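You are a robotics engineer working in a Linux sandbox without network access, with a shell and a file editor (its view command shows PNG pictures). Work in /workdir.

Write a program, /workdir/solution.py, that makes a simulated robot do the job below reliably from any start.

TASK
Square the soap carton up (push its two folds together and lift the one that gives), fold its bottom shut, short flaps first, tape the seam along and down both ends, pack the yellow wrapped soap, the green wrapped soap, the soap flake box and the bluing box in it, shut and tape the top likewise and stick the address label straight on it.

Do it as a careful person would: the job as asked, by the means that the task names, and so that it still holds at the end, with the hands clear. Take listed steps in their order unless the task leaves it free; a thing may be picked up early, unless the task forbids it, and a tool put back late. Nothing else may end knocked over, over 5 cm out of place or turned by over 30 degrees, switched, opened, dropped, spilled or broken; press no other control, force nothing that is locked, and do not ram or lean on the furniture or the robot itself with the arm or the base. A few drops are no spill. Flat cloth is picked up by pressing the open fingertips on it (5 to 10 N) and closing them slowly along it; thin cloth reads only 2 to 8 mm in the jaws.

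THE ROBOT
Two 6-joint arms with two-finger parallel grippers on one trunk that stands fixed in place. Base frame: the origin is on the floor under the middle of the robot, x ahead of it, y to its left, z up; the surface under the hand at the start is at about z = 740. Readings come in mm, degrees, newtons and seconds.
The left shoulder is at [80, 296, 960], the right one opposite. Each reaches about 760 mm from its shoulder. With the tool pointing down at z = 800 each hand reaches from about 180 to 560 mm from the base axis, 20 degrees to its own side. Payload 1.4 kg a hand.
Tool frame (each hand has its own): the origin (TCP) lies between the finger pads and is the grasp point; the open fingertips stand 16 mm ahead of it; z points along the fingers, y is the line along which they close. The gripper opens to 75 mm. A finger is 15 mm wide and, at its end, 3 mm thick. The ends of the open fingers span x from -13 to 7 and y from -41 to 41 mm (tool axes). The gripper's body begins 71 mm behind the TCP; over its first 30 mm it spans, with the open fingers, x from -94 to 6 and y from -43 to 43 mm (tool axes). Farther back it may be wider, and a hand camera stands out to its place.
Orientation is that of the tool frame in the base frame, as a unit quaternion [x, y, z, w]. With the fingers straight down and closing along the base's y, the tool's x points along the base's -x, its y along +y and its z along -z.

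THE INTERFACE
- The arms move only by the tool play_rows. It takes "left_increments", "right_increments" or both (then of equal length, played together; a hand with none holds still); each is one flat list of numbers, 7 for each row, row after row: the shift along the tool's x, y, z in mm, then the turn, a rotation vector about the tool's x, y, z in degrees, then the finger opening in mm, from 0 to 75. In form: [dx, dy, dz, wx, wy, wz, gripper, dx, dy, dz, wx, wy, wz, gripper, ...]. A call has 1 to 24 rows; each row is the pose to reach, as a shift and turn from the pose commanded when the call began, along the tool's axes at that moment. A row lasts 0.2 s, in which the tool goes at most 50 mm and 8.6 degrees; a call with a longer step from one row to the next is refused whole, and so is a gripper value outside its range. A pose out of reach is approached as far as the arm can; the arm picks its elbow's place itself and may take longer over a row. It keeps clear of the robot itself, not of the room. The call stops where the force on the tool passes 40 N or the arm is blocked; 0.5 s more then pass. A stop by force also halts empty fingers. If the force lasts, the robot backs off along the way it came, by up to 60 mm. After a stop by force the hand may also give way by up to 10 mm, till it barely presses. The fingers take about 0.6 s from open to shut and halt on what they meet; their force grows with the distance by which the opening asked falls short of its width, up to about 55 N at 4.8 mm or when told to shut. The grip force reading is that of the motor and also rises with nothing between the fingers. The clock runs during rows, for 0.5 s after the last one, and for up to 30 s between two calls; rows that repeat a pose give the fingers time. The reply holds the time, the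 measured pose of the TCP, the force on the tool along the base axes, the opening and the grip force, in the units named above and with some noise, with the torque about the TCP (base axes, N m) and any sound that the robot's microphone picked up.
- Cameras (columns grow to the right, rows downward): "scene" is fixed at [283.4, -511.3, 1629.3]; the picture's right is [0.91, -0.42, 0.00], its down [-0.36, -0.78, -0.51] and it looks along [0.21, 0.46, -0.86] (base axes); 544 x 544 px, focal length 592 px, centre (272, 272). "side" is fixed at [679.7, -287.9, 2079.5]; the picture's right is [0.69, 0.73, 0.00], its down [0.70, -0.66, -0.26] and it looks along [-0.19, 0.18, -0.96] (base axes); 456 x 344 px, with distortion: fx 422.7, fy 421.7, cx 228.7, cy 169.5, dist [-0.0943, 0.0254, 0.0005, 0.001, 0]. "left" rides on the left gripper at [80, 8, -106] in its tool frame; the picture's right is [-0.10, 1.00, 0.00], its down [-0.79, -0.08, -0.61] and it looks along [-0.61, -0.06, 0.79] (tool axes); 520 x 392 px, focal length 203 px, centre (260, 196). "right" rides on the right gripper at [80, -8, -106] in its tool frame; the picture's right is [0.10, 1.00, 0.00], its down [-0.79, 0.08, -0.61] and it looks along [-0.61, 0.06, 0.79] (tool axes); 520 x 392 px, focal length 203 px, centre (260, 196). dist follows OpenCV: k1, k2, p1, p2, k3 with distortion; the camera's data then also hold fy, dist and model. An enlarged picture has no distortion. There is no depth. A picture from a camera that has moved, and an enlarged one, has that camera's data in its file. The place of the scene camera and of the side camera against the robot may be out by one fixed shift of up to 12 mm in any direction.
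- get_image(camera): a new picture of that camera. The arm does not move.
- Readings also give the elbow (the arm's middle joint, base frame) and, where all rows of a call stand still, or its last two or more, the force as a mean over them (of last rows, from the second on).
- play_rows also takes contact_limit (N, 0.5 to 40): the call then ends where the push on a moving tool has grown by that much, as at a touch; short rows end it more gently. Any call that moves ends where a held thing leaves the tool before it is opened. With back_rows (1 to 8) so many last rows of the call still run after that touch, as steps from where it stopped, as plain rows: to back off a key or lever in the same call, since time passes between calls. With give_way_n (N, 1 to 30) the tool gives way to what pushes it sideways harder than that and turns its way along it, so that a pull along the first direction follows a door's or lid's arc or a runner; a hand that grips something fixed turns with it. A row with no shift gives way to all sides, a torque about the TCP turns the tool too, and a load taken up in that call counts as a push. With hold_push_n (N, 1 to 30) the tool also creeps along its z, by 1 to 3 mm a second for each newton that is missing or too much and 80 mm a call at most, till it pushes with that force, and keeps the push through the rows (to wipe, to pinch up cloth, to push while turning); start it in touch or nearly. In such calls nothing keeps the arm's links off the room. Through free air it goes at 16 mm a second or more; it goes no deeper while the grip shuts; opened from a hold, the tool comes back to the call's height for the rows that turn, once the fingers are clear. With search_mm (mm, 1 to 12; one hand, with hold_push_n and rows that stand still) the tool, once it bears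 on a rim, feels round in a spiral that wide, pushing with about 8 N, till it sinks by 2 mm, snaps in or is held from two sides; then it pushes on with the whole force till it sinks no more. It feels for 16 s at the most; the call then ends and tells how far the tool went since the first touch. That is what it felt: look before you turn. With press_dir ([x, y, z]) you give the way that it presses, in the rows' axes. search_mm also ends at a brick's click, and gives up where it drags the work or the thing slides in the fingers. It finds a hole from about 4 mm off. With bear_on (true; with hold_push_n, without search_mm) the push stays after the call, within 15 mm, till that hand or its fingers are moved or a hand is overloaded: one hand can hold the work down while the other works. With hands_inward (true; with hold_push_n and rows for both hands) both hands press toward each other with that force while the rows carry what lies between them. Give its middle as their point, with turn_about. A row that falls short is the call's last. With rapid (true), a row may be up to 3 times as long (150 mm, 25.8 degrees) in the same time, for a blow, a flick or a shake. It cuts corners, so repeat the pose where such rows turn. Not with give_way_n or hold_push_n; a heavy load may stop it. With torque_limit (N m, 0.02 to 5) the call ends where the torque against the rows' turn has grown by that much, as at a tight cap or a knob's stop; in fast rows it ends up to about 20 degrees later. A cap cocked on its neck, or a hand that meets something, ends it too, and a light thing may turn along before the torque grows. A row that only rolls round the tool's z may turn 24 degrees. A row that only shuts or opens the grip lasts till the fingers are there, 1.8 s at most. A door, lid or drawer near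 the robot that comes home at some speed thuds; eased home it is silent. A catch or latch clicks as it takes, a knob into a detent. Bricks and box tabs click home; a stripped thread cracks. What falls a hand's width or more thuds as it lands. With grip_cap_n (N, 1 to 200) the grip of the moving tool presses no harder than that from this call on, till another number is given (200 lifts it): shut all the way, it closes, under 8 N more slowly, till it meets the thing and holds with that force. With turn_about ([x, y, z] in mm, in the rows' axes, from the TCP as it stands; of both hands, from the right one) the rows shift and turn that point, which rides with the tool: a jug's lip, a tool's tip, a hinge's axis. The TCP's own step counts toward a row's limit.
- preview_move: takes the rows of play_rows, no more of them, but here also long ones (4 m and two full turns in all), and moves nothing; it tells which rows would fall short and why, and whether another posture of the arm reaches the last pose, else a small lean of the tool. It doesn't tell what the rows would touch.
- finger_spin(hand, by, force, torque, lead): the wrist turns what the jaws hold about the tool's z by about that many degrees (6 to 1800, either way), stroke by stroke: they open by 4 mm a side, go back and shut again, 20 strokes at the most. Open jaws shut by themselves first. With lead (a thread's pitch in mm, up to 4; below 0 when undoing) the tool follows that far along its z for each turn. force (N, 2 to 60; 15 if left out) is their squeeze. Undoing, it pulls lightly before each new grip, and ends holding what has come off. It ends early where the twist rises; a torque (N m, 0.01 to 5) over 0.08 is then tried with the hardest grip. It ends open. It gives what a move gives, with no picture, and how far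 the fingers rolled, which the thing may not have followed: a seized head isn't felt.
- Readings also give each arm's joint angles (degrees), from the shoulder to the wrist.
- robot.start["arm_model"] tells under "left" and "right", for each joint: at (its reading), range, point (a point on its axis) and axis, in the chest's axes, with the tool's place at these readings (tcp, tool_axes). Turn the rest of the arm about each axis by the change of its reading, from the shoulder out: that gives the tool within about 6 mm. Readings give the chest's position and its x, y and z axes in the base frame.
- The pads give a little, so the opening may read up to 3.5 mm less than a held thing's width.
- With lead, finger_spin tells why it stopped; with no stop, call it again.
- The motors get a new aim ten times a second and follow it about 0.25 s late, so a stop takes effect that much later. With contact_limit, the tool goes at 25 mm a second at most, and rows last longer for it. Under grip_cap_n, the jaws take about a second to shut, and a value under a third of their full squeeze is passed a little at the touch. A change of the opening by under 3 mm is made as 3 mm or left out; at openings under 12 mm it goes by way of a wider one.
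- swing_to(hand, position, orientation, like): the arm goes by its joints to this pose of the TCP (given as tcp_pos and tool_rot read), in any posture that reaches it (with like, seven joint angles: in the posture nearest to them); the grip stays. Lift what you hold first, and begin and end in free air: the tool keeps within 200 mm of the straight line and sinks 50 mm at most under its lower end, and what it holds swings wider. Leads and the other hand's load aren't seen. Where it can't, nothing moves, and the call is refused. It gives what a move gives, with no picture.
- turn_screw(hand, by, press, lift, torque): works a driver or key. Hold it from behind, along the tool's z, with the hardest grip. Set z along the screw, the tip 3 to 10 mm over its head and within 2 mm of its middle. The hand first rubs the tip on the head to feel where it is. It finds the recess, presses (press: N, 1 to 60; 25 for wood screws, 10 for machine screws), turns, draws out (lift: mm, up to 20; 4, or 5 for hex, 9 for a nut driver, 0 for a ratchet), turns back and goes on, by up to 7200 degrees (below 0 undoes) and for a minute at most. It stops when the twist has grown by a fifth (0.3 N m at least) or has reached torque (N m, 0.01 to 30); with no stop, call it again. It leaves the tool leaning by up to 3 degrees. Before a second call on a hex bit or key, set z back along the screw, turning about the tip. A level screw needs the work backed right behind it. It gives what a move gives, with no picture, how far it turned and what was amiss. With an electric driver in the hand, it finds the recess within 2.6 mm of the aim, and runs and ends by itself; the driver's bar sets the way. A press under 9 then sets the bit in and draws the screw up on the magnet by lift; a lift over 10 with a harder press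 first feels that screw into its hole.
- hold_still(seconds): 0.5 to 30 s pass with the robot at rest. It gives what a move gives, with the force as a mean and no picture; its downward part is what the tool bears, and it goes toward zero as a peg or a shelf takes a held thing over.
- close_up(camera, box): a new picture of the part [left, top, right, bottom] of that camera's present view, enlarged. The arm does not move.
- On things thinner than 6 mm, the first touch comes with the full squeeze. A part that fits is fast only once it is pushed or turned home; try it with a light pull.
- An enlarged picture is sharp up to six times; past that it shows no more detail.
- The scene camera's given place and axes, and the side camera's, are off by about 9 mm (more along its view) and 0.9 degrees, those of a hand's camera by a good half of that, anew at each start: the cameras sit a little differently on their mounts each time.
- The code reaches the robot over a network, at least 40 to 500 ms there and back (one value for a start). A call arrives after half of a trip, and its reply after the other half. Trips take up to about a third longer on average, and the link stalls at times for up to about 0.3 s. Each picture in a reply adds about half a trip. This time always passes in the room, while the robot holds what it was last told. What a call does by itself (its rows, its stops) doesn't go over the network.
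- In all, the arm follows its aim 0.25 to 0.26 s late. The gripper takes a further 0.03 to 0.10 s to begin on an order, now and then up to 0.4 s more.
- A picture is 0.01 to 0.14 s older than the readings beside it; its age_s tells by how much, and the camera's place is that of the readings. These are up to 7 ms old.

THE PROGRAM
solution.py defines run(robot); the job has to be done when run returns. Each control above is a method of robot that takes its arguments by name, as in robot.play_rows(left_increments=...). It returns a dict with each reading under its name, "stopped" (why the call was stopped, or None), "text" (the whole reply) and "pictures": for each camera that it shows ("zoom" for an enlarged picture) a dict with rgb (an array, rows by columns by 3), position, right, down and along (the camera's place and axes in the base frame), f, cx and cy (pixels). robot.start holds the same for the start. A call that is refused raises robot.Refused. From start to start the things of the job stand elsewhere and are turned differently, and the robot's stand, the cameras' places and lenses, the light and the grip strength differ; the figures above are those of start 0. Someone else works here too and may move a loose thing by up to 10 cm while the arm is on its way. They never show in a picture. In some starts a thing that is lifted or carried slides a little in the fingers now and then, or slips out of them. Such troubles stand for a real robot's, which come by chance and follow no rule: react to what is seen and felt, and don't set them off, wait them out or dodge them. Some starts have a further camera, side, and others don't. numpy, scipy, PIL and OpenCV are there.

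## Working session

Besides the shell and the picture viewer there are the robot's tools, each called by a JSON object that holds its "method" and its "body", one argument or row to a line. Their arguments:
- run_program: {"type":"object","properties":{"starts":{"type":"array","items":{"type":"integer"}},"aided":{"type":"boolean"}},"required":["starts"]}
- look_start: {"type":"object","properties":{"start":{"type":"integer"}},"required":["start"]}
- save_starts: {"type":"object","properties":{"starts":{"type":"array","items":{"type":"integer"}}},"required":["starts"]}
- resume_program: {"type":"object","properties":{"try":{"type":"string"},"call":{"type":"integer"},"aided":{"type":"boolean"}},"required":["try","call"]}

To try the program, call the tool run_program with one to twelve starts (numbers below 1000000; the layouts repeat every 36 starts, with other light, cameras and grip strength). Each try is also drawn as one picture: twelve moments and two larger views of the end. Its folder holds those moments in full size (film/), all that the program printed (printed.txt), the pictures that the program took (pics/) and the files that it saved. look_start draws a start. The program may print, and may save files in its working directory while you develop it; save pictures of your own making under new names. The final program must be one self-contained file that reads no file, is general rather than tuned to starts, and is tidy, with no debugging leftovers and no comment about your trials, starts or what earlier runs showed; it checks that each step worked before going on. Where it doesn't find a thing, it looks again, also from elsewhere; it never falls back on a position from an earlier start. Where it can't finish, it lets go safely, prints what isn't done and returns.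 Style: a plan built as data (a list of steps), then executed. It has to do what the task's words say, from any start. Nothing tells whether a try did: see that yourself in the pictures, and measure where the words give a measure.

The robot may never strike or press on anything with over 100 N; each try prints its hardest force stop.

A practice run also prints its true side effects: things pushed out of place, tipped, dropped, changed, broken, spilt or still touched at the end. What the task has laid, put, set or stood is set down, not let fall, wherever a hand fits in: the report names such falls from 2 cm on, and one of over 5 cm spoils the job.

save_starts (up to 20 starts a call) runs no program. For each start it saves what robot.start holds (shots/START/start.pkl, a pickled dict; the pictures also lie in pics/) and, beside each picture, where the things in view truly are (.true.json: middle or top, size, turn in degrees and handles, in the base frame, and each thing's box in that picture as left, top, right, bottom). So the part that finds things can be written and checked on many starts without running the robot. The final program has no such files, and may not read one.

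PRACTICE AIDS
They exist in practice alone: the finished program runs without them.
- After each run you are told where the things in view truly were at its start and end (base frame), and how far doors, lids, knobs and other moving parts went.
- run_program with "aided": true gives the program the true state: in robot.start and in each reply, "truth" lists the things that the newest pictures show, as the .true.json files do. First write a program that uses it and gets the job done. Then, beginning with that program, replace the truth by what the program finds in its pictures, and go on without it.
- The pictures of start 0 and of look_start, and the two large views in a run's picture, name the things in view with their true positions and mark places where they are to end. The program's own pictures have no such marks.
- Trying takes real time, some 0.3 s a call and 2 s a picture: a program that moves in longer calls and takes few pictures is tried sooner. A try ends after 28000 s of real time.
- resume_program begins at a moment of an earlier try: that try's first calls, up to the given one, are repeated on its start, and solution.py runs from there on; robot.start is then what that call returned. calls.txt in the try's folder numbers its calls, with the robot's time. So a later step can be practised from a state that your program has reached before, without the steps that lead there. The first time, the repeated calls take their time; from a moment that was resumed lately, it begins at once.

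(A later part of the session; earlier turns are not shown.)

```bash
cd /workdir; cat src/h_see.py src/i_things.py
```

```text
# ---------------------------------------------------------------- fitting models to pictures

# Ranges of log(red / green), log(blue / green) and the brightest channel; yellow may be paler where it is less red.
COLOURS = {"yellow": ((-0.08, 0.31), (-3, -0.25), (80, 256)), "orange": ((0.33, 0.75), (-3, -0.52), (45, 256)),
           "green": ((-0.8, -0.14), (-1.2, -0.2), (40, 256)), "blue": ((-1.5, -0.08), (0.24, 2), (45, 256)),
           "pink": ((0.13, 0.52), (-0.03, 0.3), (95, 256)), "red": ((0.55, 2), (-0.5, 0.1), (75, 256)),
           "wood": ((0.1, 0.42), (-0.62, -0.17), (45, 256)), "white": ((-0.13, 0.1), (-0.1, 0.16), (125, 256)),
           "dark": ((-0.35, 0.15), (-0.15, 0.4), (0, 105))}
WOOD = vec(0.21, 0, -0.33)
DIRECTIONS = 12


def chroma(rgb):
    logs = np.log(rgb.astype(np.float32) + 8)
    return logs - logs[..., 1:2]


def coloured(rgb, cast, colour):
    tint = chroma(rgb) - cast
    values = (tint[..., 0], tint[..., 2] + 1.5 * (colour == "yellow") * tint[..., 0], rgb.max(-1))
    return np.all([(v > low) & (v < high) for v, (low, high) in zip(values, COLOURS[colour])], 0).astype(np.float32)


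def hidden(eye, points, blocks):
    """Which points lie behind one of the blocks."""
    places, axes, sizes = (np.array(v) for v in zip(*[(b.pose.p, b.pose.R, b.size) for b in blocks]))
    start, ray = (points - places[:, None]) @ axes, (eye - points) @ axes + 1e-9
    half = np.sign(ray) * (sizes[:, None] / 2 - 0.7)
    enter, leave = ((-half - start) / ray).max(2), ((half - start) / ray).min(2)
    return ((leave > np.maximum(enter, 0)) & (enter < 1)).any(0)


def mosaic(views, colour, grid, screens=(), other=False):
    """For each point of a level grid, the share of the views of it that show this (or an other) colour there."""
    seen = [v.sees(grid) for v in views]
    if screens:
        seen = [s & ~hidden(v.pose.p, grid.reshape(-1, 3), screens).reshape(s.shape) for v, s in zip(views, seen)]
    shown = [s * np.abs(other - v.sample(coloured(v.rgb, v.cast, colour), grid)) for v, s in zip(views, seen)]
    return (np.sum(shown, 0) / (np.sum(seen, 0) + 0.3)).astype(np.float32)


class Model:
    """What a thing looks like, in its own frame: blocks, points on edges and spots of colour."""

    def __init__(self, blocks, spacing, outlined=None):
        self.blocks, self.spacing, self.marks = blocks, spacing, np.zeros((0, 8))
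        for block in blocks if outlined is None else outlined:
            corners = block.corners()
            for i in range(8):
                for j in {i | 1, i | 2, i | 4} - {i}:
                    self.add_line(corners[i], corners[j])

    def add(self, marks):
        """Each mark is a place, the run of its edge, the number of its colour (-1 on an edge) and a weight."""
        self.marks = np.vstack([self.marks, marks])

    def add_line(self, a, b):
        count = int(round(np.linalg.norm(b - a) / self.spacing))
        if count:
            run = unit(b - a)
            self.add([(*p, *run, -1, 1) for p in a + (b - a) * (np.arange(count)[:, None] + 0.5) / count])

    def add_circle(self, centre, radius):
        self.add([(*(centre + radius * vec(cos(a), sin(a), 0)), -sin(a), cos(a), 0, -1, 1)
                  for a in np.arange(0, 360, math.degrees(self.spacing / radius))])

    def add_spots(self, colour, weight, xs, ys, zs):
        self.add([(x, y, z, 1, 0, 0, list(COLOURS).index(colour), weight) for x in xs for y in ys for z in zs])


class Clues:
    """Edges by direction, and colours, in the part of a view that shows the space around a place."""

    def __init__(self, view, place, radius, screens):
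        self.view, self.screens, self.maps = view, list(screens), {}
        self.scale = view.f / max(math.dist(place, view.pose.p), 100)
        pixels = view.project(Block(Pose(place), [2 * radius] * 3).corners())
        size = np.array(view.rgb.shape[1::-1])
        self.low = np.clip(pixels.min(0), 0, size - 8).astype(int)
        high = np.clip(pixels.max(0) if pixels.min() > -9999 else size, self.low + 8, size).astype(int)
        part = np.s_[self.low[1]:high[1], self.low[0]:high[0]]
        self.rgb, self.free = view.rgb[part], view.free[part].astype(np.float32)
        smooth = cv2.GaussianBlur(np.log(self.rgb.astype(np.float32) + 15), (0, 0), max(0.6, 0.9 * self.scale))
        channels = smooth @ np.float32([[0.33, 1.5, -0.7], [0.34, -1.5, -0.7], [0.33, 0, 1.4]]) * max(1, 1.4 * self.scale)
        gx, gy = (cv2.Sobel(channels, cv2.CV_32F, *d, scale=1 / 8) for d in ((1, 0), (0, 1)))
        xx, xy, yy = (gx * gx).sum(2), (gx * gy).sum(2), (gy * gy).sum(2)
        across = [np.sqrt(np.abs(xx * sin(a) ** 2 - 2 * xy * sin(a) * cos(a) + yy * cos(a) ** 2))
                  for a in np.arange(DIRECTIONS) * 180 / DIRECTIONS]
        excess = [np.maximum(g - 2 * across[k - DIRECTIONS // 2], 0) for k, g in enumerate(across)]
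        self.edges = [np.sqrt(np.minimum(e / 0.12, 2)) * e / (e + 0.008) * self.free for e in excess]

    def blurred(self, image, mm):
        sigma = max(mm * self.scale, 0.5)
        return cv2.GaussianBlur(image, (0, 0), sigma) if sigma < 3 else cv2.stackBlur(image, (int(2.4 * sigma) * 2 + 1,) * 2)

    def map(self, channel, blur):
        if (channel, blur) not in self.maps:
            if channel < DIRECTIONS:
                edges = self.edges[channel]
                image = (self.blurred(edges, blur) - self.blurred(edges, 4 * blur + 4)) * (1 + blur / 2)
            else:
                image = self.blurred(coloured(self.rgb, self.view.cast, list(COLOURS)[channel - DIRECTIONS]), blur)
            self.maps[channel, blur] = image * self.free
        return self.maps[channel, blur]

    def scores(self, model, pose, shifts, blur):
        """The summed clues under the visible marks for each shift of the pose, and how much was in view."""
        marks = model.marks[~hidden(pose.inv()(self.view.pose.p), model.marks[:, :3], model.blocks)]
        points = pose(marks[:, :3])
        if self.screens:
            shown = ~hidden(self.view.pose.p, points, self.screens)
            marks, points = marks[shown], points[shown]
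        if not len(marks):
            return np.zeros(len(shifts)), 0.0
        run = self.view.project(points + marks[:, 3:6] @ pose.R.T) - self.view.project(points)
        direction = np.round(np.arctan2(run[:, 1], run[:, 0]) / np.pi * DIRECTIONS) % DIRECTIONS
        channels = np.where(marks[:, 6] < 0, direction, DIRECTIONS + marks[:, 6]).astype(int)
        weights = marks[:, 7] * np.where(marks[:, 6] < 0, np.minimum(1, np.linalg.norm(run, axis=1) / self.scale), 1)
        weights *= min(1.0, self.scale) ** 0.5
        pixels = (self.view.project(points[:, None] + shifts) - self.low).astype(np.float32).clip(-1e4, 1e4)
        total = np.zeros(len(shifts))
        for channel in set(channels):
            part = pixels[channels == channel]
            total += weights[channels == channel] @ cv2.remap(self.map(channel, blur), part, None, cv2.INTER_LINEAR)
        return total, np.maximum(weights, 0) @ self.view.sees(points[None])[0]


class Sight:
    """Several views of the space around a place, in which to fit a model."""

    def __init__(self, views, place, radius, screens=()):
        around = place + level_grid(*[np.linspace(-0.6, 0.6, 7) * radius] * 2, 0)
        worth = [v.sees(around).mean() * (v.f / math.dist(place, v.pose.p)) ** 0.5 for v in views]
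        self.clues = [Clues(views[i], place, radius, screens) for i in np.argsort(worth)[-5:] if worth[i] > 0]

    def scores(self, model, pose, shifts, blur):
        return sum((c.scores(model, pose, shifts, blur)[0] for c in self.clues), np.zeros(len(shifts)))

    def match(self, model, pose, blur=1.2):
        """How well the model fits at this pose: from about 0 by chance to about 1."""
        parts = [c.scores(model, pose, np.zeros((1, 3)), blur) for c in self.clues]
        return sum(p[0][0] for p in parts) / (sum(p[1] for p in parts) + 0.12 * len(model.marks))

    def best_near(self, model, pose, reach, swing, step, count=1):
        """The best distinct poses on a grid of level shifts and turns about the upright."""
        radius = np.linalg.norm((model.marks[:, :3] @ pose.R.T)[:, :2], axis=1).mean()
        offsets = step * np.arange(-int(reach / step), int(reach / step) + 1.0)
        shifts = level_grid(offsets, offsets, 0).reshape(-1, 3)
        yaws = np.linspace(-swing, swing, 2 * math.ceil(math.radians(swing) * radius / step) + 1)
        scores = np.array([self.scores(model, Pose(pose.p, rz(a) @ pose.R), shifts, max(1.2, 0.7 * step)) for a in yaws])
        found = []
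        for _ in range(count):
            i, j = np.unravel_index(scores.argmax(), scores.shape)
            found.append(Pose(pose.p + shifts[j], rz(yaws[i]) @ pose.R))
            scores[np.ix_(np.abs(yaws - yaws[i]) < math.degrees(2.5 * step / radius),
                          np.linalg.norm(shifts - shifts[j], axis=1) < 2.5 * step)] = -np.inf
        return found

    def fit(self, model, guess, reach, swing):
        """The pose within reach (mm) and swing (degrees) of a guess at which the model fits best."""
        radius = np.linalg.norm((model.marks[:, :3] @ guess.R.T)[:, :2], axis=1).mean()
        poses = self.best_near(model, guess, reach, swing, 8, 3) if reach > 8 else [guess]
        poses = [self.best_near(model, p, 9, math.degrees(6 / radius), 3)[0] for p in poses]
        pose = max(poses, key=lambda p: self.scores(model, p, np.zeros((1, 3)), 2.1)[0])
        return self.best_near(model, pose, 3, math.degrees(2.4 / radius), 0.75)[0]

# ---------------------------------------------------------------- the things of the job

GOODS = {"yellow wrapped soap": ("yellow", vec(95, 44, 38)), "green wrapped soap": ("green", vec(95, 44, 38)),
         "soap flake box": ("pink", vec(100, 52, 38)), "bluing box": ("blue", vec(70, 46, 32))}
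LABEL, LABEL_LEVEL, FEEDER = vec(114, 76, 0), TABLE + 75, Block(Pose((25.5, 0, -37.5)), (118, 120, 75))
GUN_LEVEL = TABLE + 29


def good_model(colour, size):
    model, (x, y, z) = Model([Block(Pose(), size)], 9), size / 2
    model.add_spots(colour, 1.5, (5 - x, x - 5), (-0.6 * y, 0, 0.6 * y), [z])
    model.add_spots(colour, 1.5, (-x, x), (-0.5 * y, 0.5 * y), (-0.3 * z, 0.4 * z))
    model.add_spots(colour, 1.5, (5 - x, x - 5), (-y, y), (-0.3 * z, 0.4 * z))
    model.add_spots(colour, -1.5, (-x - 8, x + 8), (-0.6 * y, 0.6 * y), [-z])
    model.add_spots(colour, -1.5, (5 - x, x - 5), (-y - 8, y + 8), [-z])
    model.add_spots(colour, -1.0, [0], (-0.6 * y, 0, 0.6 * y), [z])
    return model


def label_model():
    """Its x runs from the end that juts out toward the feeder."""
    sheet = Block(Pose((0, 0, 0.2)), LABEL)
    model = Model([Block(Pose((30, 0, -37.5)), (106, 117, 75)), sheet], 12)
    model.add_spots("white", 1.0, np.linspace(-50, 50, 8), (-33, 33), [0.2])
    model.add_spots("dark", 1.0, np.linspace(-15, 75, 7), (-49, 49), [0.2])
    model.add_spots("dark", 1.0, [71], np.linspace(-35, 35, 5), [0.2])
    return model


def gun_model():
    """Its origin is the middle of the roll."""
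    handle = Block(Pose(vec(-232, HANDLE_Y, 2.5) - ROLL), (129, 20, 27))
    model = Model([handle] + [Block(Pose(R=rz(a)), (92, 53, 48)) for a in (0, 60, 120)], 10, [handle])
    for centre, radius in ((25 * UP, 54), (25 * UP, 37.5), (25 * UP - ROLL, ROLLER)):
        model.add_circle(centre, radius)
    model.add_spots("red", 1.5, np.linspace(-183, -70, 9), [HANDLE_Y - ROLL[1]], [16])
    model.add_spots("red", 1.0, np.linspace(-183, -70, 5), HANDLE_Y - ROLL[1] + vec(-10, 10), [2])
    model.add_spots("red", 1.0, (-20, 0, 20), (-20, 0, 20), [26])
    model.add_spots("dark", 1.5, -ROLL[0] + vec(-4, 4), -ROLL[1] + vec(-4, 4), [25])
    for a in range(0, 360, 30):
        model.add_spots("orange", 1.0, [46 * cos(a)], [46 * sin(a)], [25])
    return model


def wall_frames(wall):
    """For each wall, its middle with x pointing out of it; wall is the angle between near and left wall."""
    across, normal = vec(85 * sin(wall) + BOARD / 2, -85 * cos(wall), 0), vec(cos(wall), sin(wall), 0)
    side = vec(0, 120, 0) + BOARD / 2 * normal
    return {"far": Pose(across), "near": Pose(-across, rz(180)),
            "left": Pose(side, rz(wall)), "right": Pose(-side, rz(wall + 180))}


def flap_block(wall, flap, angle, end=1):
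    hinge, width = (LONG_HINGE, 233) if FLAPS[flap][0] else (SHORT_HINGE, 163)
    frame = wall_frames(wall)[flap] @ Pose((0, 0, end * hinge), ry(-end * angle))
    return Block(frame @ Pose((0, 0, end * FLAP / 2)), (BOARD, width, FLAP))


OPEN, SHUT = dict.fromkeys(FLAPS, 0.0), dict.fromkeys(FLAPS, 90.0)


class Carton:
    """The carton's frame, the angle between its walls and the angles of its upper and lower flaps."""

    def __init__(self, pose, wall=90.0, upper=OPEN, lower=OPEN):
        self.pose, self.wall, self.upper, self.lower = pose, wall, dict(upper), dict(lower)

    def panels(self):
        walls = [Block(frame, (BOARD, 240, 2 * LONG_HINGE) if FLAPS[f][0] else (BOARD, 170, 2 * SHORT_HINGE))
                 for f, frame in wall_frames(self.wall).items()]
        return walls + [flap_block(self.wall, f, angles[f], end)
                        for end, angles in ((1, self.upper), (-1, self.lower)) for f in FLAPS]

    def blocks(self):
        return [panel.moved(self.pose) for panel in self.panels()]

    def model(self):
        return Model(self.panels(), 24)

    def flap_model(self, flap, angle):
        """The carton with one upper flap set to an angle, and only that flap outlined."""
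        panels = Carton(self.pose, self.wall, {**self.upper, flap: angle}, self.lower).panels()
        return Model(panels, 12, [flap_block(self.wall, flap, angle)])

    def lies(self):
        return self.pose.R[2, 2] < 0.5

    def front(self):
        """While it lies on its front wall: the middle of that wall on the table, x toward the top flaps."""
        return self.pose @ lying(Pose(), self.wall).inv()


def lying(front, wall):
    """The carton's frame as it lies on its front wall, whose middle is given on the table."""
    return front @ Pose((0, -85 * cos(wall), BOARD + 85 * sin(wall)), ry(-90))


def standing(x, y, yaw, upright):
    """The carton's frame as it stands on its shut bottom, or else upside down on its open top flaps."""
    return Pose((x, y, TABLE + LONG_HINGE + (BOARD / 2 if upright else FLAP)), rz(yaw))


class Table:
    """The table top: its near and left edges, and what stands along its back, from views of it."""

    def __init__(self, views):
        grid = level_grid(np.arange(120, 900, 5.0), np.arange(-760, 620, 5.0), TABLE)
        xs, ys = grid[:, 0, 0], grid[0, :, 1]
        wood = mosaic(views, "wood", grid)
        across = np.median(wood[:, (ys > -560) & (ys < 200)], axis=1)
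        self.near = xs[np.cumsum(across - 0.4)[xs < 450].argmin()] + 2.5
        along = np.percentile(wood[(xs > self.near + 10) & (xs < self.near + 330)], 70, axis=0)
        self.left = ys[np.cumsum(along - 0.4).argmax()] + 2.5

    def holds(self, points, margin=0.0):
        x, y = points[..., 0], points[..., 1]
        return (x > self.near + margin) & (x < self.near + 600) & (y < self.left - margin) & (y > self.left - 1200)

    def grid(self, z, start=-10, step=5.0):
        return level_grid(self.near + np.arange(start, 580, step), self.left + np.arange(-1200, 0, step), z)

    def clutter(self, views, known):
        """Tall blocks for whatever stands at the back of the table and is none of the known blocks."""
        grid = self.grid(TABLE, 400, 8.0)
        taken = mosaic(views, "wood", grid, [Block(b.pose, b.size + 20) for b in known], True) > 0.6
        spots = grid[cv2.erode(taken.astype(np.uint8), np.ones((3, 3))) > 0]
        spots = spots[clearances(np.column_stack([spots, 0 * spots[:, 0]]), known) > 35]
        blocks = []
        for y in np.arange(self.left - 40, self.left - 1200, -80):
            front = np.min(spots[np.abs(spots[:, 1] - y) < 50, 0] - 8, initial=self.near + 560)
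            blocks.append(Block(Pose((front + 150, y, TABLE + 170)), (300, 80, 340)))
        return blocks


def peaks(image, grid, size, count):
    """The places of the highest peaks of a mosaic, smoothed over about this size."""
    cells = size / np.linalg.norm(grid[0, 1] - grid[0, 0])
    image, found = cv2.GaussianBlur(image, (0, 0), cells / 3), []
    for _ in range(count):
        column, row = cv2.minMaxLoc(image)[3]
        if not found or image[row, column] > 0.3 * found[0][0]:
            found.append((image[row, column], grid[row, column]))
        cv2.circle(image, (column, row), int(1.2 * cells), 0, -1)
    return [place for _, place in found]


def best_fit(views, model, guesses, size, reach, swing, screens=()):
    """The best pose near any of the guesses, and how well it matches."""
    fits = []
    for guess in guesses:
        sight = Sight(views, guess.p, size / 2 + reach + 15, screens)
        pose = sight.fit(model, guess, reach, swing)
        fits.append((pose, sight.match(model, pose)))
    return max(fits, key=lambda fit: fit[1])


def find_good(views, table, name):
    """The block of one of the goods, lying flat or else on its side, and how well it matches."""
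    colour, (length, width, height) = GOODS[name]
    grid, fits = table.grid(TABLE + height), []
    places = peaks(mosaic(views, colour, grid), grid, 90, 2)
    for size in (vec(length, width, height), vec(length, height, width)):
        guesses = [Pose((*p[:2], TABLE + size[2] / 2)) for p in places]
        pose, match = best_fit(views, good_model(colour, size), guesses, 110, 40, 90)
        fits.append((Block(pose, size), match))
        if match > 0.6:
            break
    return max(fits, key=lambda fit: fit[1])


def find_label(views, table):
    grid = table.grid(LABEL_LEVEL)
    likely = mosaic(views, "white", grid) * cv2.GaussianBlur(mosaic(views, "dark", grid), (0, 0), 8)
    return best_fit(views, label_model(), [Pose(p) for p in peaks(likely, grid, 90, 2)], 200, 40, 60)


def find_gun(views, table):
    grid = table.grid(GUN_LEVEL + 25)
    likely = mosaic(views, "red", grid) * cv2.GaussianBlur(mosaic(views, "orange", grid), (0, 0), 7)
    pose, match = best_fit(views, gun_model(), [Pose(p - 25 * UP) for p in peaks(likely, grid, 70, 2)], 380, 40, 90)
    return pose @ Pose(-ROLL), match


def find_flat(views, table):
    middle = lying(Pose((table.near + 210, table.left - 540, TABLE)), 2)
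    return best_fit(views, Carton(middle, 2).model(), [middle], 500, 150, 36)
```

```bash
cd /workdir; cat src/j_job.py src/m_turn.py
```

```text
# ---------------------------------------------------------------- what is known, and looking again

SURVEY = {"left": [(12, 5, 104, 66, 90, 10), (12, 8, 100, 62, 112, -55), (40, -2, 108, 62, 116, -80),
                   (20, 22, 80, 48, 80, -75), (8, 8, 116, 42, 56, 40), (20, 18, 86, 76, 72, 85)],
          "right": [(6, 5, 104, 66, 90, 5), (-12, 8, 100, 62, 112, -62), (14, -2, 108, 62, 118, -100),
                    (20, 22, 80, 48, 80, -75), (8, 8, 116, 42, 56, 40), (20, 18, 86, 76, 72, 85)]}
REST = {"left": forward("left", (-5, 2, 98, 72, 90, 0)), "right": forward("right", (-18, 2, 98, 72, 90, 0))}
GUN_BLOCKS = [span(Pose(), (-297, -160), (18, 42), (-29, 18)), span(Pose(), (-165, -52), (-5, 112), (-29, 29)),
              span(Pose(), (-60, 12), (-12, 35), (-29, 27))]
LOOKOUT = {"left": (345, 65, 1085, 100), "right": (255, -355, 952, 0)}
THING_MATCH, CARTON_MATCH, CLEAR_MATCH = 0.4, 0.135, 0.18


class Job:
    """The robot, and all that is known of the table and the things on it."""

    def __init__(self, robot):
        self.rig = Rig(robot)
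        self.table = self.carton = self.gun = self.gun_home = self.feeder = None
        self.goods, self.packed, self.clutter, self.mishaps = {}, {}, [], []
        self.square_at = self.route = self.work = self.zone = self.keeping = None
        self.holding, self.pressing, self.lost = {}, False, set()

    def things(self):
        """Blocks for each of the loose things on the table."""
        things = {name: [block] for name, block in self.goods.items()}
        if self.gun:
            things["gun"] = [block.moved(self.gun) for block in GUN_BLOCKS]
        if self.feeder:
            things["feeder"] = [FEEDER.moved(self.feeder), Block(self.feeder, LABEL)]
        if self.carton:
            things["carton"] = self.carton.blocks()
        carried = [name for name, _ in self.holding.values()]
        return {name: blocks for name, blocks in things.items() if name not in carried}

    def take_up(self, hand, name, grasp, balls):
        self.holding[hand], self.rig.held[hand] = (name, grasp), placed(grasp.inv(), balls)

    def let_be(self, hand, place):
        name, self.rig.held[hand] = self.holding.pop(hand)[0], NOTHING
        if name in GOODS:
            self.goods[name] = place
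        if name == "gun":
            self.gun = place

    def obstacles(self, *without):
        return self.clutter + [b for name, blocks in self.things().items() if name not in without for b in blocks]

    def travel(self, goals, grips=None, **options):
        """Takes hands to their goals; an idle hand that would be in the way goes to rest."""
        for hand, goal in list(goals.items()):
            idle = OTHER[hand] not in goals and not (self.keeping or self.pressing)
            wanted = np.vstack([hand_balls(hand, p, 75, inverse(hand, p)) for p in (goal, goal.backed(-80))])
            if idle and balls_apart(wanted, self.rig.balls(OTHER[hand])).min() < 60:
                goals = {**goals, OTHER[hand]: REST[OTHER[hand]]}
        travel(self.rig, goals, self.obstacles(), grips, **options)


def look_round(job, postures=range(6)):
    """Views of the whole table from several postures of both arms."""
    views = []
    for k in postures:
        job.travel({h: forward(h, SURVEY[h][k]) for h in HANDS}, dict.fromkeys(HANDS, 75), rest=2)
        views += [job.rig.look(camera) for camera in (CAMERAS if k == 1 else HANDS)]
    return views


def sure(found, least, what):
    pose, match = found
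    if match < least:
        raise Trouble(f"the {what} is not to be seen")
    return pose


def survey(job):
    """Calibrates arms and cameras by views of the table, and finds all things in them."""
    rig = job.rig
    views = look_round(job)
    calibration = calibrate(views, rig.nominal_mounts)
    log('calibrated', calibration['good'], calibration['miss'])  # DEV
    if min(calibration["good"][h] for h in HANDS) < 150:
        raise Trouble("the cameras show too little of the table")
    rig.adopt(calibration)
    dump('survey.pkl', dict(views=[plain(v) for v in views], start=list(DEV.truth.values())))  # DEV
    middle = level_grid(np.arange(330, 640, 10.0), np.arange(-450, 250, 10.0), TABLE)
    for camera in CAMERAS:
        tints = [chroma(v.sample(v.rgb, middle))[v.sees(middle)] for v in views if v.camera == camera]
        rig.casts[camera] = np.median(np.vstack(tints), axis=0) - WOOD
    for view in views:
        view.cast = rig.casts[view.camera]
    table = job.table = Table(views)
    job.goods = {name: sure(find_good(views, table, name), THING_MATCH, name) for name in GOODS}
    job.feeder = sure(find_label(views, table), THING_MATCH, "label")
    job.gun = job.gun_home = sure(find_gun(views, table), THING_MATCH - 0.1, "tape gun")
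    job.carton = Carton(sure(find_flat(views, table), CARTON_MATCH, "carton"), 2.0)
    job.clutter = table.clutter(views, [b for blocks in job.things().values() for b in blocks])
    dev_survey(job, views)  # DEV


def stand_back(job, hands=HANDS):
    """Takes hands to where they look down on the carton and leave the scene camera's view of it free."""
    def pose(x):
        return Pose(x[:3], tool_axes(vec(*job.carton.pose.p[:2], TABLE + 50) - x[:3], (-1, 0, -1)) @ rz(x[3]))

    job.travel({h: pose(tune(lambda x: [Stance({h: pose(x)}, openings={h: 75})], LOOKOUT[h], (25, 25, 20, 20), job.obstacles())[0])
                for h in hands}, rest=2)


def see_carton(job, *flaps, reach=16, swing=5):
    """Measures where the carton is and how the named upper flaps stand; gives how far it was off (mm).
    job.mishaps lists the other ways in which it may have come to lie."""
    before, screens = job.carton, job.obstacles("carton")[len(job.clutter):]

    def fitted(guess, far, turned):
        sight = Sight(views, guess.pose.p, 230 + far, screens)
        seen = Carton(sight.fit(guess.model(), guess.pose, far, turned), guess.wall, guess.upper, guess.lower)
        loose_walls = job.mishaps and seen.lies() and seen.lower == OPEN
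        if loose_walls:
            seen = sheared(sight, seen)
        for flap in flaps:
            seen.upper[flap] = flap_angle(sight, seen, flap)
        if flaps or loose_walls:
            seen.pose = sight.fit(seen.model(), seen.pose, 6, 1)
        return seen, sight.match(seen.model(), seen.pose)

    for attempt in range(2):
        views = job.rig.look_at(before.pose.p, 420 + 2 * reach + 150 * attempt)
        seen, match = fitted(before, reach, swing)
        if match < CLEAR_MATCH:
            log('   weak %.2f' % match)  # DEV
            others = [fitted(before, 112, 36)] + [fitted(guess, 72, 20) for guess in job.mishaps]
            seen, match = max([(seen, match)] + [(other, fit - 0.015) for other, fit in others], key=lambda option: option[1])
        dev_carton(job, views, seen, match, flaps)  # DEV
        if match > CARTON_MATCH:
            job.carton, job.mishaps = seen, []
            return np.dot(before.pose.gap(seen.pose), (1, 2.5))
        if job.keeping or job.holding or job.pressing:
            break
        stand_back(job)
    raise Trouble("the carton is not to be seen as it should stand")


def sheared(sight, carton):
    """The lying carton with the angle between its walls measured."""
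    for step, count in ((3.0, 5), (1.0, 2)):
        front, slides, options = carton.front(), step * np.arange(-3 * count, 3 * count + 1), []
        for wall in np.clip(carton.wall + step * np.arange(-count, count + 1), 2, 135):
            scores = sight.scores(Carton(front, wall).model(), lying(front, wall), np.outer(slides, front.R[:, 1]), max(1.2, 0.7 * step))
            options.append((scores.max(), wall, slides[scores.argmax()]))
        _, wall, slide = max(options)
        carton = Carton(lying(front @ Pose((0, slide, 0)), wall), wall)
    return carton


def flap_angle(sight, carton, flap):
    def score(angle, blur):
        return sight.scores(carton.flap_model(flap, angle), carton.pose, np.zeros((1, 3)), blur)[0]

    rough = max(np.arange(-15, 106, 3.0), key=lambda a: score(a, 2.1))
    return max(rough + np.arange(-2, 3.0), key=lambda a: score(a, 1.2))


def approach(job, plan, grips, *flaps):
    """Takes hands to the start that plan() gives with its moves, again if the carton has moved meanwhile."""
    for _ in range(3):
        start, moves = plan()
        job.travel(start, grips, rest=1)
        if see_carton(job, *flaps) < 7:
            return moves
    raise Trouble("the carton does not stay in place")


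def see_close(job, model, guess, size, hand):
    """The pose of a thing that is about at guess, from a close look; None if it is not there."""
    views = job.rig.look_at(guess.p, size + 120, ("scene", hand))
    pose, match = best_fit(views, model, [guess], size, 16, 16, job.carton.blocks())
    dev_thing(job, views, model, guess, pose, match)  # DEV
    return pose if match > THING_MATCH else None


def search(job, find, what):
    """Looks for a thing all over the table: from where the hands are, then from elsewhere."""
    found, match = find([job.rig.look(camera) for camera in CAMERAS], job.table)
    log('   searched', what, match)  # DEV
    if match > THING_MATCH + 0.1:
        return found
    return sure(find(look_round(job, (1, 3, 5)), job.table), THING_MATCH - 0.1, what)

# ---------------------------------------------------------------- turning the carton between two fingertips

def pinch_pose(axis, hand, x, gap=0.0):
    """Closed fingertips on a short wall, where the y of axis meets it."""
    slant, swing, roll = x
    normal, along = -SIDE[hand] * axis.R[:, 1], axis.R @ vec(sin(swing), 0, -cos(swing))
    axes = tool_axes(along * sin(slant) - normal * cos(slant), np.cross(axis.R[:, 1], along)) @ rz(-SIDE[hand] * roll)
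    return touching(axes, axis.p + normal * (HALF_LENGTH + BOARD / 2), normal, gap)


def pinching(axis, hand, x, squeeze):
    return pushing(hand, pinch_pose(axis, hand, x), squeeze * SIDE[hand] * axis.R[:, 1] + 0.6 * UP)


def carry(job, stages_of, squeeze, result):
    """Pinches the carton and takes the pinch through stages (lists of axes), pausing after each for it to swing;
    then checks that it stands as the result should."""
    rig = job.rig

    def plan():
        stages, leans = stages_of(job.carton.pose), {}
        axes = [axis for stage in stages for axis in stage]
        keys = [(axes[0], 25), (axes[-1], 25), (axes[0], 0)] + [(stage[-1], 0) for stage in stages]
        for hand in HANDS:
            def stances(x):
                at_walls = [Stance({hand: pinch_pose(axis, hand, x, gap)}, [Block(axis, (330, 247, 330))]) for axis, gap in keys]
                return at_walls + [Stance({hand: pinching(axis, hand, x, 0.6 * squeeze)}) for axis, _ in keys[2:]]

            leans[hand], left = tune(stances, (52, 40, -18), (8, 25, 4), job.obstacles("carton"))
            log('  pinch', hand, leans[hand], round(left, 1))  # DEV
        return {h: pinch_pose(axes[0], h, leans[h], 25) for h in HANDS}, leans

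    leans = approach(job, plan, dict.fromkeys(HANDS, 0))
    stages = stages_of(job.carton.pose)
    job.mishaps = [job.carton, Carton(lying(job.work, 88), 88, result.upper, result.lower)]
    job.carton = result

    def pinch(axis):
        return {h: pinching(axis, h, leans[h], squeeze) for h in HANDS}

    def apart(axis, gap, back=0.0):
        return {h: pinch_pose(axis, h, leans[h], gap).backed(back) for h in HANDS}

    rig.both([apart(stages[0][0], 2), pinch(stages[0][0])], step=8, rest=1)
    dev_note(job, 'pinched')  # DEV
    for stage in stages:
        rig.both([pinch(axis) for axis in stage], step=9, spin=3, rest=3)
        dev_note(job, 'carry')  # DEV
    rig.both([apart(stages[-1][-1], 25)], step=12, rest=1)
    rig.both([apart(stages[-1][-1], 25, 60)], step=30)
    stand_back(job)
    see_carton(job, reach=48, swing=14)
    if job.carton.lies() or job.carton.lower != result.lower:
        raise Trouble("the carton has slipped from the fingers")


def level_frame(box):
    """The frame on the table under the carton's middle, with its y along the carton's."""
    return Pose((*box.p[:2], TABLE), rz(heading(box.R[:, 1]) - 90))


def ahead(frame, *places):
    return [frame @ Pose((x, 0, z)) for x, z in places]


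def at_work(job, lower):
    """The carton as it is to stand in the work place, on open or on shut flaps."""
    return Carton(standing(*job.work.p[:2], heading(job.work.R[:, 0]), lower == SHUT), lower=lower)


def stand_up(job):
    """Lifted near its nearer end, the lying carton swings to hang by that end, and is set down so."""
    result = at_work(job, job.carton.lower)

    def stages(box):
        swing = ahead(level_frame(box), (-36, box.p[2] - TABLE - 12), (-24, 135), (4, 180), (34, 208))
        over, down = ahead(job.work, (-12, 213), (-12, result.pose.p[2] - TABLE + 34.5))
        return [swing[:2], swing[2:], [swing[-1].towards(over, k) for k in np.linspace(0, 1, 6)], [down]]

    carry(job, stages, 7, result)


def turn_bottom_up(job):
    if job.carton.lies():
        if abs(job.carton.wall - 90) > 9:
            square_up(job)
        stand_up(job)
    bring_to_work(job)


def turn_upright(job):
    """Lifted low and off its middle, the carton swings most of the way over, and is laid on its bottom."""
    def stages(box):
        start = ahead(level_frame(box), (-19, box.p[2] - TABLE - 35), (-19, box.p[2] - TABLE - 15))
        return [start + ahead(job.work, (-5, 145), (0, 164)), ahead(job.work, (-55, 160)),
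                ahead(job.work, (-50, 137), (-15, 132), (12, 114), (32, 87), (19, 87))]

    if job.carton.lies():
        stand_up(job)
    elif job.carton.lower == OPEN:
        carry(job, stages, 8, at_work(job, SHUT))
    bring_to_work(job)


def bring_to_work(job):
    """Lifts the standing carton to the work place if it is off."""
    def stages(box):
        height = box.p[2] - TABLE + 28
        start, goal = level_frame(box) @ Pose((0, 0, height)), job.work @ Pose((0, 0, height))
        return [[start] + [start.towards(goal, k).shifted(12 * UP) for k in np.linspace(0, 1, 5)] + [goal]]

    for attempt in range(3):
        far, turned = level_frame(job.carton.pose).gap(job.work)
        if far < 26 + 8 * attempt and turned < 4.5 + attempt:
            return
        carry(job, stages, 7, Carton(at_work(job, job.carton.lower).pose, 90, job.carton.upper, job.carton.lower))
    raise Trouble("the carton does not come to stand in its place")
```

```bash
cd /workdir; cat src/k_goods.py src/l_square.py
```

```text
# ---------------------------------------------------------------- moving and packing the goods

EASY, FEASIBLE = 6.0, 13.0
SLOTS = dict(zip(GOODS, (34, -34, 34, -34)))


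def good_grasp(size, along, pitch=0.0):
    return Pose((along, 0, 23 - size[2] / 2), ry(pitch) @ rx(180))


def tipped(good, lean):
    """The pose of one of the goods as it is tipped onto a long edge."""
    return (good.pose @ Pose(R=rx(lean))).shifted(good.size[1] / 2 * abs(sin(lean)) * UP)


def grasp_stances(hand, good, grasp, lean=0.0):
    """At one of the goods and just clear of it."""
    core, pose = Block(good.pose, good.size - (0, 20, 0)), tipped(good, lean) @ grasp
    return [Stance({hand: p}, [core], {hand: round(good.size[1] + 22)}) for p in (pose, pose.backed(80))]


def slot_of(job, name):
    """Where it is to lie in the carton: two side by side and two on these, clear of the left flap's swing."""
    size, box = job.goods[name].size, job.carton.pose
    place = vec(SLOTS[name], -22, size[2] / 2 - LONG_HINGE + 1.5 * BOARD)
    for below in [good for other, good in job.packed.items() if SLOTS[other] == SLOTS[name]]:
        place[2] += below.size[2]
    return Block(box @ Pose(place, rz(90)), size)


def over_flaps(good):
    """How far above its place it clears the open flaps."""
    return TABLE + 2 * LONG_HINGE + FLAP + 20 - (good.pose.p[2] - good.size[2] / 2)


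def slot_stances(job, name, grasp, lean):
    slot = slot_of(job, name)
    walls, pose = carton_blocks(job.carton.pose, job.carton.upper, solid=False), tipped(slot, lean) @ grasp
    return [Stance({"right": pose.shifted(share * over_flaps(slot) * UP)}, walls, {"right": round(slot.size[1] + 8)})
            for share in (0, 0.3, 1)]


class PickPlan:
    """How a hand takes one of the goods: which way round, where, and leaning how far there and in the carton."""

    def __init__(self, job, name, hand, to_pack=False):
        plans = []
        for good in (Block(job.goods[name].pose @ Pose(R=rz(a)), job.goods[name].size) for a in (0, 180)):
            def stances(x):
                grasp = good_grasp(good.size, *x[:2])
                for stance in grasp_stances(hand, good, grasp, x[2]):
                    stance.others = job.carton.blocks()
                    yield stance
                if to_pack:
                    yield from slot_stances(job, name, grasp, x[3])

            usual = (8 + 4 * to_pack, 4 * to_pack, 0, -SLOTS[name] / 5)
            x, left = tune(stances, usual, (6, 14, 4, 5), job.obstacles(name, "carton"))
            plans.append((left + np.abs(x[1:3]) @ (0.03, 0.15), good, x))
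        self.strain, self.good, x = min(plans, key=lambda plan: plan[0])
        self.grasp, self.lean, self.packing_lean = good_grasp(self.good.size, *x[:2]), *x[2:]
        log('   plan', name[:6], hand, x, round(self.strain, 1))  # DEV


def pick(job, name, hand, to_pack=False):
    rig, colour = job.rig, GOODS[name][0]
    for _ in range(4):
        plan = PickPlan(job, name, hand, to_pack)
        good, grasp = plan.good, plan.grasp
        if plan.strain > FEASIBLE + 5:
            raise Trouble(f"no way to take hold of the {name}")
        job.travel({hand: (tipped(good, plan.lean) @ grasp).backed(80)}, {hand: round(good.size[1] + 22)}, rest=2)
        pose = see_close(job, good_model(colour, good.size), good.pose, 110, hand)
        job.goods[name] = Block(pose, good.size) if pose else search(job, functools.partial(find_good, name=name), name)
        if pose and np.dot(pose.gap(good.pose), (1, 1)) < 18:
            break
    else:
        raise Trouble(f"the {name} does not stay in place")
    pose = tipped(job.goods[name], plan.lean)
    close_in(rig, hand, pose @ grasp, 40)
    rig.set_grip(hand, 0, rest=6, grip_cap_n=25)
    if not -6 < rig.opening(hand) - good.size[1] < 4:
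        raise Trouble(f"the fingers missed the {name}")
    length, width, height = good.size
    balls = np.array([(x, 0, 0, max(width, height) / 2 + 2) for x in np.linspace(-1, 1, 4) * (length / 2 - 16)])
    job.take_up(hand, name, Pose(pose.inv()(rig.pose(hand).p) * (1, 0, 1), grasp.R), balls)
    rig.go(hand, rig.aim[hand].shifted(28 * UP), step=15)
    return plan


def close_in(rig, hand, pose, distance):
    """Brings the fingers exactly to a pose, along their own direction from this far back."""
    rig.go(hand, pose.backed(distance), step=25, rest=1)
    rig.settle(hand, pose.backed(distance))
    lag = rig.aim[hand].p - rig.pose(hand).p
    rig.go(hand, pose.shifted(lag * (1, 1, 0)), step=14, rest=1)
    rig.settle(hand, pose, tries=2)


def put(job, hand, place, height, wide, lean=0.0):
    """Sets down what the hand holds, from this high above its place, and withdraws the same way."""
    rig, (name, grasp) = job.rig, job.holding[hand]
    pose, near = tipped(place, lean) @ grasp, min(height, 48)
    job.travel({hand: pose.shifted(height * UP)}, step=36, rest=1)
    rig.go(hand, pose.shifted(near * UP), step=25, rest=1)
    rig.settle(hand, pose.shifted(near * UP), tries=2)
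    lag = rig.aim[hand].p - rig.pose(hand).p
    rig.go(hand, pose.shifted(lag * (1, 1, 0) - 2 * UP), step=12, rest=2)
    st(rig, 'put')  # DEV
    if rig.pose(hand).p[2] > pose.p[2] + 18:
        rig.go(hand, pose.shifted(height * UP), step=25)
        raise Trouble(f"something is in the way of the {name}")
    rig.set_grip(hand, round(place.size[1] + wide), rest=3, grip_cap_n=200, may_stop=True)
    job.let_be(hand, place)
    rig.go(hand, rig.aim[hand].shifted(50 * UP), step=15)
    rig.go(hand, pose.shifted(max(height, 75) * UP), step=30, rest=1)


def hand_over_spot(job):
    return vec(max(job.table.near + 62, 310), job.work.p[1] + 255, TABLE)


def free_spot(job, name, grasp, for_right, margin=28):
    """The free place on the table nearest to the hand-over spot where the left hand can set the good down:
    one from which the right hand can pack it, or else one outside the working zone. None if there is none."""
    size, obstacles = job.goods[name].size, job.obstacles(name)
    grid = job.table.grid(TABLE + size[2] / 2, 30, 15.0).reshape(-1, 3)
    grid = grid[np.argsort(np.linalg.norm(grid - hand_over_spot(job), axis=1))[:150 if for_right else 1500]]
    zone = [] if for_right else job.zone if margin > 20 else job.zone[:-1]
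    blocks = obstacles + [Block(b.pose, b.size + 30 - 2 * margin) for b in zone]
    grid = grid[clearances(np.column_stack([grid, np.full(len(grid), size[1] / 2)]), blocks) > margin]
    best = (EASY if for_right else FEASIBLE), None
    for place in grid[:400]:
        for yaw in range(0, 360, 20):
            good = Block(Pose(place, rz(yaw)), size)
            if job.rig.room("left", good.pose @ grasp) < 3:
                continue
            if clearances(good.dots(), blocks).min() < margin or not job.table.holds(good.corners(), 12).all():
                continue
            strained = worst(grasp_stances("left", good, grasp), obstacles)
            if for_right and strained < best[0]:
                turned = [Block(good.pose @ Pose(R=rz(a)), size) for a in (0, 180)]
                strained = max(strained, min(worst(grasp_stances("right", g, good_grasp(size, 12, 6)), obstacles) for g in turned))
            best = min(best, (strained, good), key=lambda option: option[0])
        if best[0] < 2:
            break
    return best[1] or (free_spot(job, name, grasp, for_right, 15) if margin > 20 else None)


def shift_good(job, name, for_right):
    pick(job, name, "left")
    spot = free_spot(job, name, job.holding["left"][1], for_right)
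    if not spot:
        raise Trouble(f"no free place for the {name}")
    put(job, "left", spot, 28, 22)


def hand_over(job, name):
    """The left hand brings it within the right hand's reach, and first clears a place for that if need be."""
    others = sorted(set(job.goods) - {name}, key=lambda other: -math.dist(job.goods[other].pose.p, hand_over_spot(job)))
    while others and not free_spot(job, name, PickPlan(job, name, "left").grasp, True):
        shift_good(job, others.pop(), False)
    shift_good(job, name, True)


def pack(job, name):
    """The right hand lays it in the carton."""
    if PickPlan(job, name, "right", True).strain > EASY + 2:
        hand_over(job, name)
    see_carton(job)
    lean = pick(job, name, "right", True).packing_lean
    slot = slot_of(job, name)
    put(job, "right", slot, over_flaps(slot), 9, lean)
    if not see_close(job, good_model(GOODS[name][0], slot.size), slot.pose, 110, "right"):
        raise Trouble(f"the {name} is not to be seen in the carton")
    job.packed[name] = job.goods.pop(name)

# ---------------------------------------------------------------- making room and squaring the carton

PAD, PAD_NORMAL = vec(0, 7.7, 3), vec(0, cos(20), sin(20))
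RAMP, LOW_RAMP = -32, -43


def at_fold(hand, front, across, height, lean, force=(0, 0), spin=0.0):
    """A closed hand with its fingertip (left) or the finger's outside (right) in the carton's middle plane."""
    point, axes = (TIP if hand == "left" else PAD), front.R @ rx(lean) @ DOWN @ turn(spin * PAD_NORMAL)
    pose = Pose(front((0, across, height)) - axes @ point, axes)
    return pushing(hand, pose, front.R @ vec(0, *force), point) if any(force) else pose


def at_corner(front, wall, spin, push=0.0, draw=0.0):
    """The right hand under the fold that rises, pushing along the right wall and drawing it round."""
    force = push * vec(cos(wall), -sin(wall)) + draw * vec(sin(wall), cos(wall))
    return at_fold("right", front, -114 - 170 * cos(wall) - 3 * sin(wall), 7.5 + 170 * sin(wall),
                   np.interp(wall, (35, 65, 90, 135), (0, -25, -28, -36)), force, np.interp(wall, (20, 70), (0, spin)))


def corner_spin(rig, front):
    """The spin of the right hand that leaves its joints most room on the fold's way, and that room."""
    rooms = {spin: min(rig.room("right", at_corner(front, wall, spin)) for wall in (35, 70, 90, 110, 137))
             for spin in range(-60, 61, 10)}
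    spin = max(rooms, key=lambda s: min(rooms[s], 15) - abs(s) / 20)
    return spin, rooms[spin]


def flat_block(front):
    return span(front, (-137, 137), (-292, 122), (0, 15))


def squaring_zone(front):
    """The space that carton and hands sweep in squaring and the quarter turn."""
    return [span(front, (-137, 165), (-292, 125), (0, 180)), span(front @ Pose((0, 120, 0), rx(43)), (-137, 137), (0, 175), (-4, 60)),
            span(front, (-12, 45), (120, 215), (0, 100)), span(front, (-20, 100), (130, 235), (28, 100)),
            span(front, (-12, 55), (-332, -290), (0, 100))]


def working_zone(work):
    return [span(work, (-150, 130), (-135, 135), (0, 250))]


def drag_routes(start, goal):
    back = Pose((goal.p[0], *start.p[1:]), start.R)
    return [[start, goal], [start, back, goal], [start, Pose(back.p, goal.R), goal], [start, Pose(goal.p, start.R), goal]]


def drag_zone(route):
    return [flat_block(a.towards(b, share)) for a, b in zip(route, route[1:]) for share in (0.25, 0.5, 0.75, 1)]


def choose_places(job):
    """Where to square the carton, how to draw it there and where to work on it: in easy reach,
    clear of the feeder and the gun, and with few goods in the way."""
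    rig, things, start = job.rig, job.things(), job.carton.front()
    fixed = np.vstack([block.dots() for block in things["feeder"] + things["gun"]])
    goods = [good.dots() for good in job.goods.values()]
    room_now = np.minimum(clearances(fixed, [flat_block(start)]) - 1, 15)

    def crowding(zone, wanted):
        return np.max(wanted - clearances(fixed, zone), initial=0) + 1.5 * sum(clearances(g, zone).min() < 12 for g in goods)

    def work_cost(work):
        off_table = max(0, job.table.near + 135 - work.p[0])
        return crowding(working_zone(work), 22) + math.dist(work.p[:2], (420, -175)) / 8 + off_table / 3

    job.work = min((Pose((x, y, TABLE), rz(35)) for x in range(385, 441, 11) for y in range(-215, -140, 10)), key=work_cost)
    options = []
    for x, y, yaw in itertools.product(range(370, 441, 14), range(-246, -60, 16), (0, 4, 8)):
        front = Pose((x, y, TABLE), rz(yaw))
        cost = crowding(squaring_zone(front), 15) + max(0, job.table.near + 90 - x) + math.dist((x, y), (400, -170)) / 40
        options.append((cost, front))
    best = np.inf, None, None
    for cost, front in sorted(options, key=lambda option: option[0]):
        if cost > best[0]:
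            break
        pressed = {"left": at_fold("left", front, 122, 0, RAMP, (-20, -12)), "right": at_fold("right", front, -286, 36, 0, (22, 0))}
        rooms = [rig.room(h, pose) for h, pose in pressed.items()] + [corner_spin(rig, front)[1]]
        cost += max(0, 10 - min(rooms)) * 1.5
        for route in drag_routes(start, front):
            best = min(best, (cost + crowding(drag_zone(route), room_now) + len(route) / 3, front, route), key=lambda b: b[0])
    cost, job.square_at, job.route = best
    spot = Pose(hand_over_spot(job))
    job.zone = (drag_zone(job.route) + squaring_zone(job.square_at) + working_zone(job.work)
                + [span(spot, (-55, 55), (-55, 55), (0, 50))])
    log('places', job.square_at.p, heading(job.square_at.R[:, 0]), 'route', len(job.route), 'work', job.work.p, 'cost %.1f %.1f' % (cost, work_cost(job.work)))  # DEV


def make_room(job):
    """Sets aside the goods that lie where the carton and the hands will need room."""
    choose_places(job)
    for _ in range(len(GOODS) + 1):
        in_way = [name for name, good in job.goods.items() if clearances(good.dots(), job.zone[:-1]).min() < 10]
        if not in_way:
            return
        shift_good(job, min(in_way, key=lambda name: PickPlan(job, name, "left").strain), False)
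    raise Trouble("goods still lie in the way")


def drag_plan(job, route):
    """For each hand, its pose on the flat carton as a function of the carton's place and of a gap."""
    presses = {}
    for hand, middle in (("left", 25), ("right", -175)):
        def press(x, front, gap=0.0, middle=middle):
            point = front((105 * np.tanh(x[0] / 105), middle + 80 * np.tanh(x[1] / 80), 11))
            return touching(leaning(front, *x[2:]), point, UP, gap)

        def stances(x):
            return [Stance({hand: press(x, front, gap)}, [span(front, (-137, 137), (-292, 122), (0, 10))])
                    for front in route for gap in (0, 35)]

        usual = (-10, 30, -5, 18, 0) if hand == "left" else (-10, 0, 0, -8, 0)
        x, left = tune(stances, usual, (40, 35, 12, 12, 30), job.obstacles("carton"), [(-70, 110, -30, -35 * SIDE[hand], 0)])
        log('  drag', hand, x, round(left, 1))  # DEV
        presses[hand] = functools.partial(press, x)
    return presses


def draw_near(job):
    """Slides the flat carton to where it is to be squared, under a fingertip of each hand."""
    rig = job.rig
    for attempt in range(3):
        if job.carton.wall > 10 or np.dot(job.carton.front().gap(job.square_at), (1, 4)) < 14 + 8 * attempt:
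            return

        def plan():
            route = [job.carton.front()] + job.route[1:][-1 if attempt else 0:]
            presses = drag_plan(job, route)
            return {h: presses[h](route[0], 35) for h in HANDS}, (route, presses)

        route, presses = approach(job, plan, dict.fromkeys(HANDS, 0))

        def pressing(front, toward):
            drags = {h: presses[h](toward)(TIP) - presses[h](front)(TIP) for h in HANDS}
            return {h: pushing(h, presses[h](front), 3 * d / (np.linalg.norm(d) + 0.5) - 7 * UP) for h, d in drags.items()}

        rig.both([{h: presses[h](route[0]) for h in HANDS}, pressing(route[0], route[0])], step=12, rest=1)
        rig.both([pressing(a.towards(b, k), a.towards(b, k + 0.1)) for a, b in zip(route, route[1:])
                  for k in np.linspace(0, 1, 5)], step=12, spin=3, rest=2)
        st(rig, 'dragged')  # DEV
        rig.both([pressing(route[-1], route[-1]), {h: presses[h](route[-1], 60) for h in HANDS}], step=15, rest=1)
        job.carton.pose = lying(route[-1], job.carton.wall)
        see_carton(job, reach=48, swing=12)
    raise Trouble("the flat carton does not come along")


def square_up(job):
    """Pushes the two folds together and lifts the right one, then leans the walls over so that they stay square."""
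    rig = job.rig

    def plan():
        front, wall = job.carton.front(), job.carton.wall
        right = at_fold("right", front, -308, 50, 0) if wall < 10 else at_corner(front, wall, 0).shifted(front.R @ (0, -25, 25))
        return {"left": at_fold("left", front, 160 + max(0, wall - 60), 50, RAMP if wall < 60 else LOW_RAMP), "right": right}, None

    approach(job, plan, dict.fromkeys(HANDS, 0))
    front, start = job.carton.front(), job.carton.wall
    spin = corner_spin(rig, front)[0]
    left, right = (functools.partial(at_fold, hand, front) for hand in HANDS)
    job.mishaps = [Carton(lying(front, wall), wall) for wall in (2, 20, 45, 70)]
    rig.both([{"left": left(135, 8, RAMP if start < 60 else LOW_RAMP),
               "right": right(-308, 20, 0) if start < 10 else at_corner(front, start, spin).shifted(front.R @ (0, -18, 6))}], step=20)
    if start < 10:
        rig.follow({"left": [left(128, 2, RAMP), left(122, 0, RAMP, (-6, -8)), left(122, 0, RAMP, (-7, -12))],
                    "right": [right(-297, 13, 0, (0, -2)), right(-290, 13, 0, (4, -1)), right(-290, 13, 0, (7, 0)),
                              right(-288, 36, 0, (8, 2))]}, step=8)
        rig.both([{"left": left(122, 0, RAMP, (-20, -12)), "right": right(-286, 36, 0, (22, 0))}], step=10, spin=3, rest=1)
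    rising = []
    for wall in np.r_[np.arange(max(15, start), 100, 5), 100]:
        push = np.interp(wall, (10, 25, 45, 80, 100), (20, 13, 7, 6, 8)) * (1 if start < 10 else min(1, (wall - start + 4) / 14))
        rising.append({"left": left(124, 0, np.interp(wall, (55, 95), (RAMP, LOW_RAMP)), (-push * max(0, cos(wall)) - 1.5, -6)),
                       "right": at_corner(front, wall, spin, push, 2)})
    rig.both(rising, step=14, spin=4, rest=1)
    dev_note(job, 'square')  # DEV
    job.carton = Carton(lying(front, 100), 100)
    rig.go("left", left(140, 16, LOW_RAMP), left(205, 110, LOW_RAMP))
    job.travel({"left": left(320, 190, -15)})
    rig.go("right", *[at_corner(front, wall, spin, 6, 1.8) for wall in np.linspace(105, 138, 7)], step=14)
    rig.wait(8)
    dev_note(job, 'over')  # DEV
    rig.go("right", *[at_corner(front, wall, spin, 3) for wall in np.linspace(138, 88, 8)],
           at_corner(front, 88, spin).shifted(front.R @ (0, -25, 30)), step=20)
    job.carton = Carton(lying(front, 88), 88)
    stand_back(job)
    see_carton(job, reach=32, swing=8)
    if abs(job.carton.wall - 90) > 9:
        raise Trouble("the carton has not come square")
```

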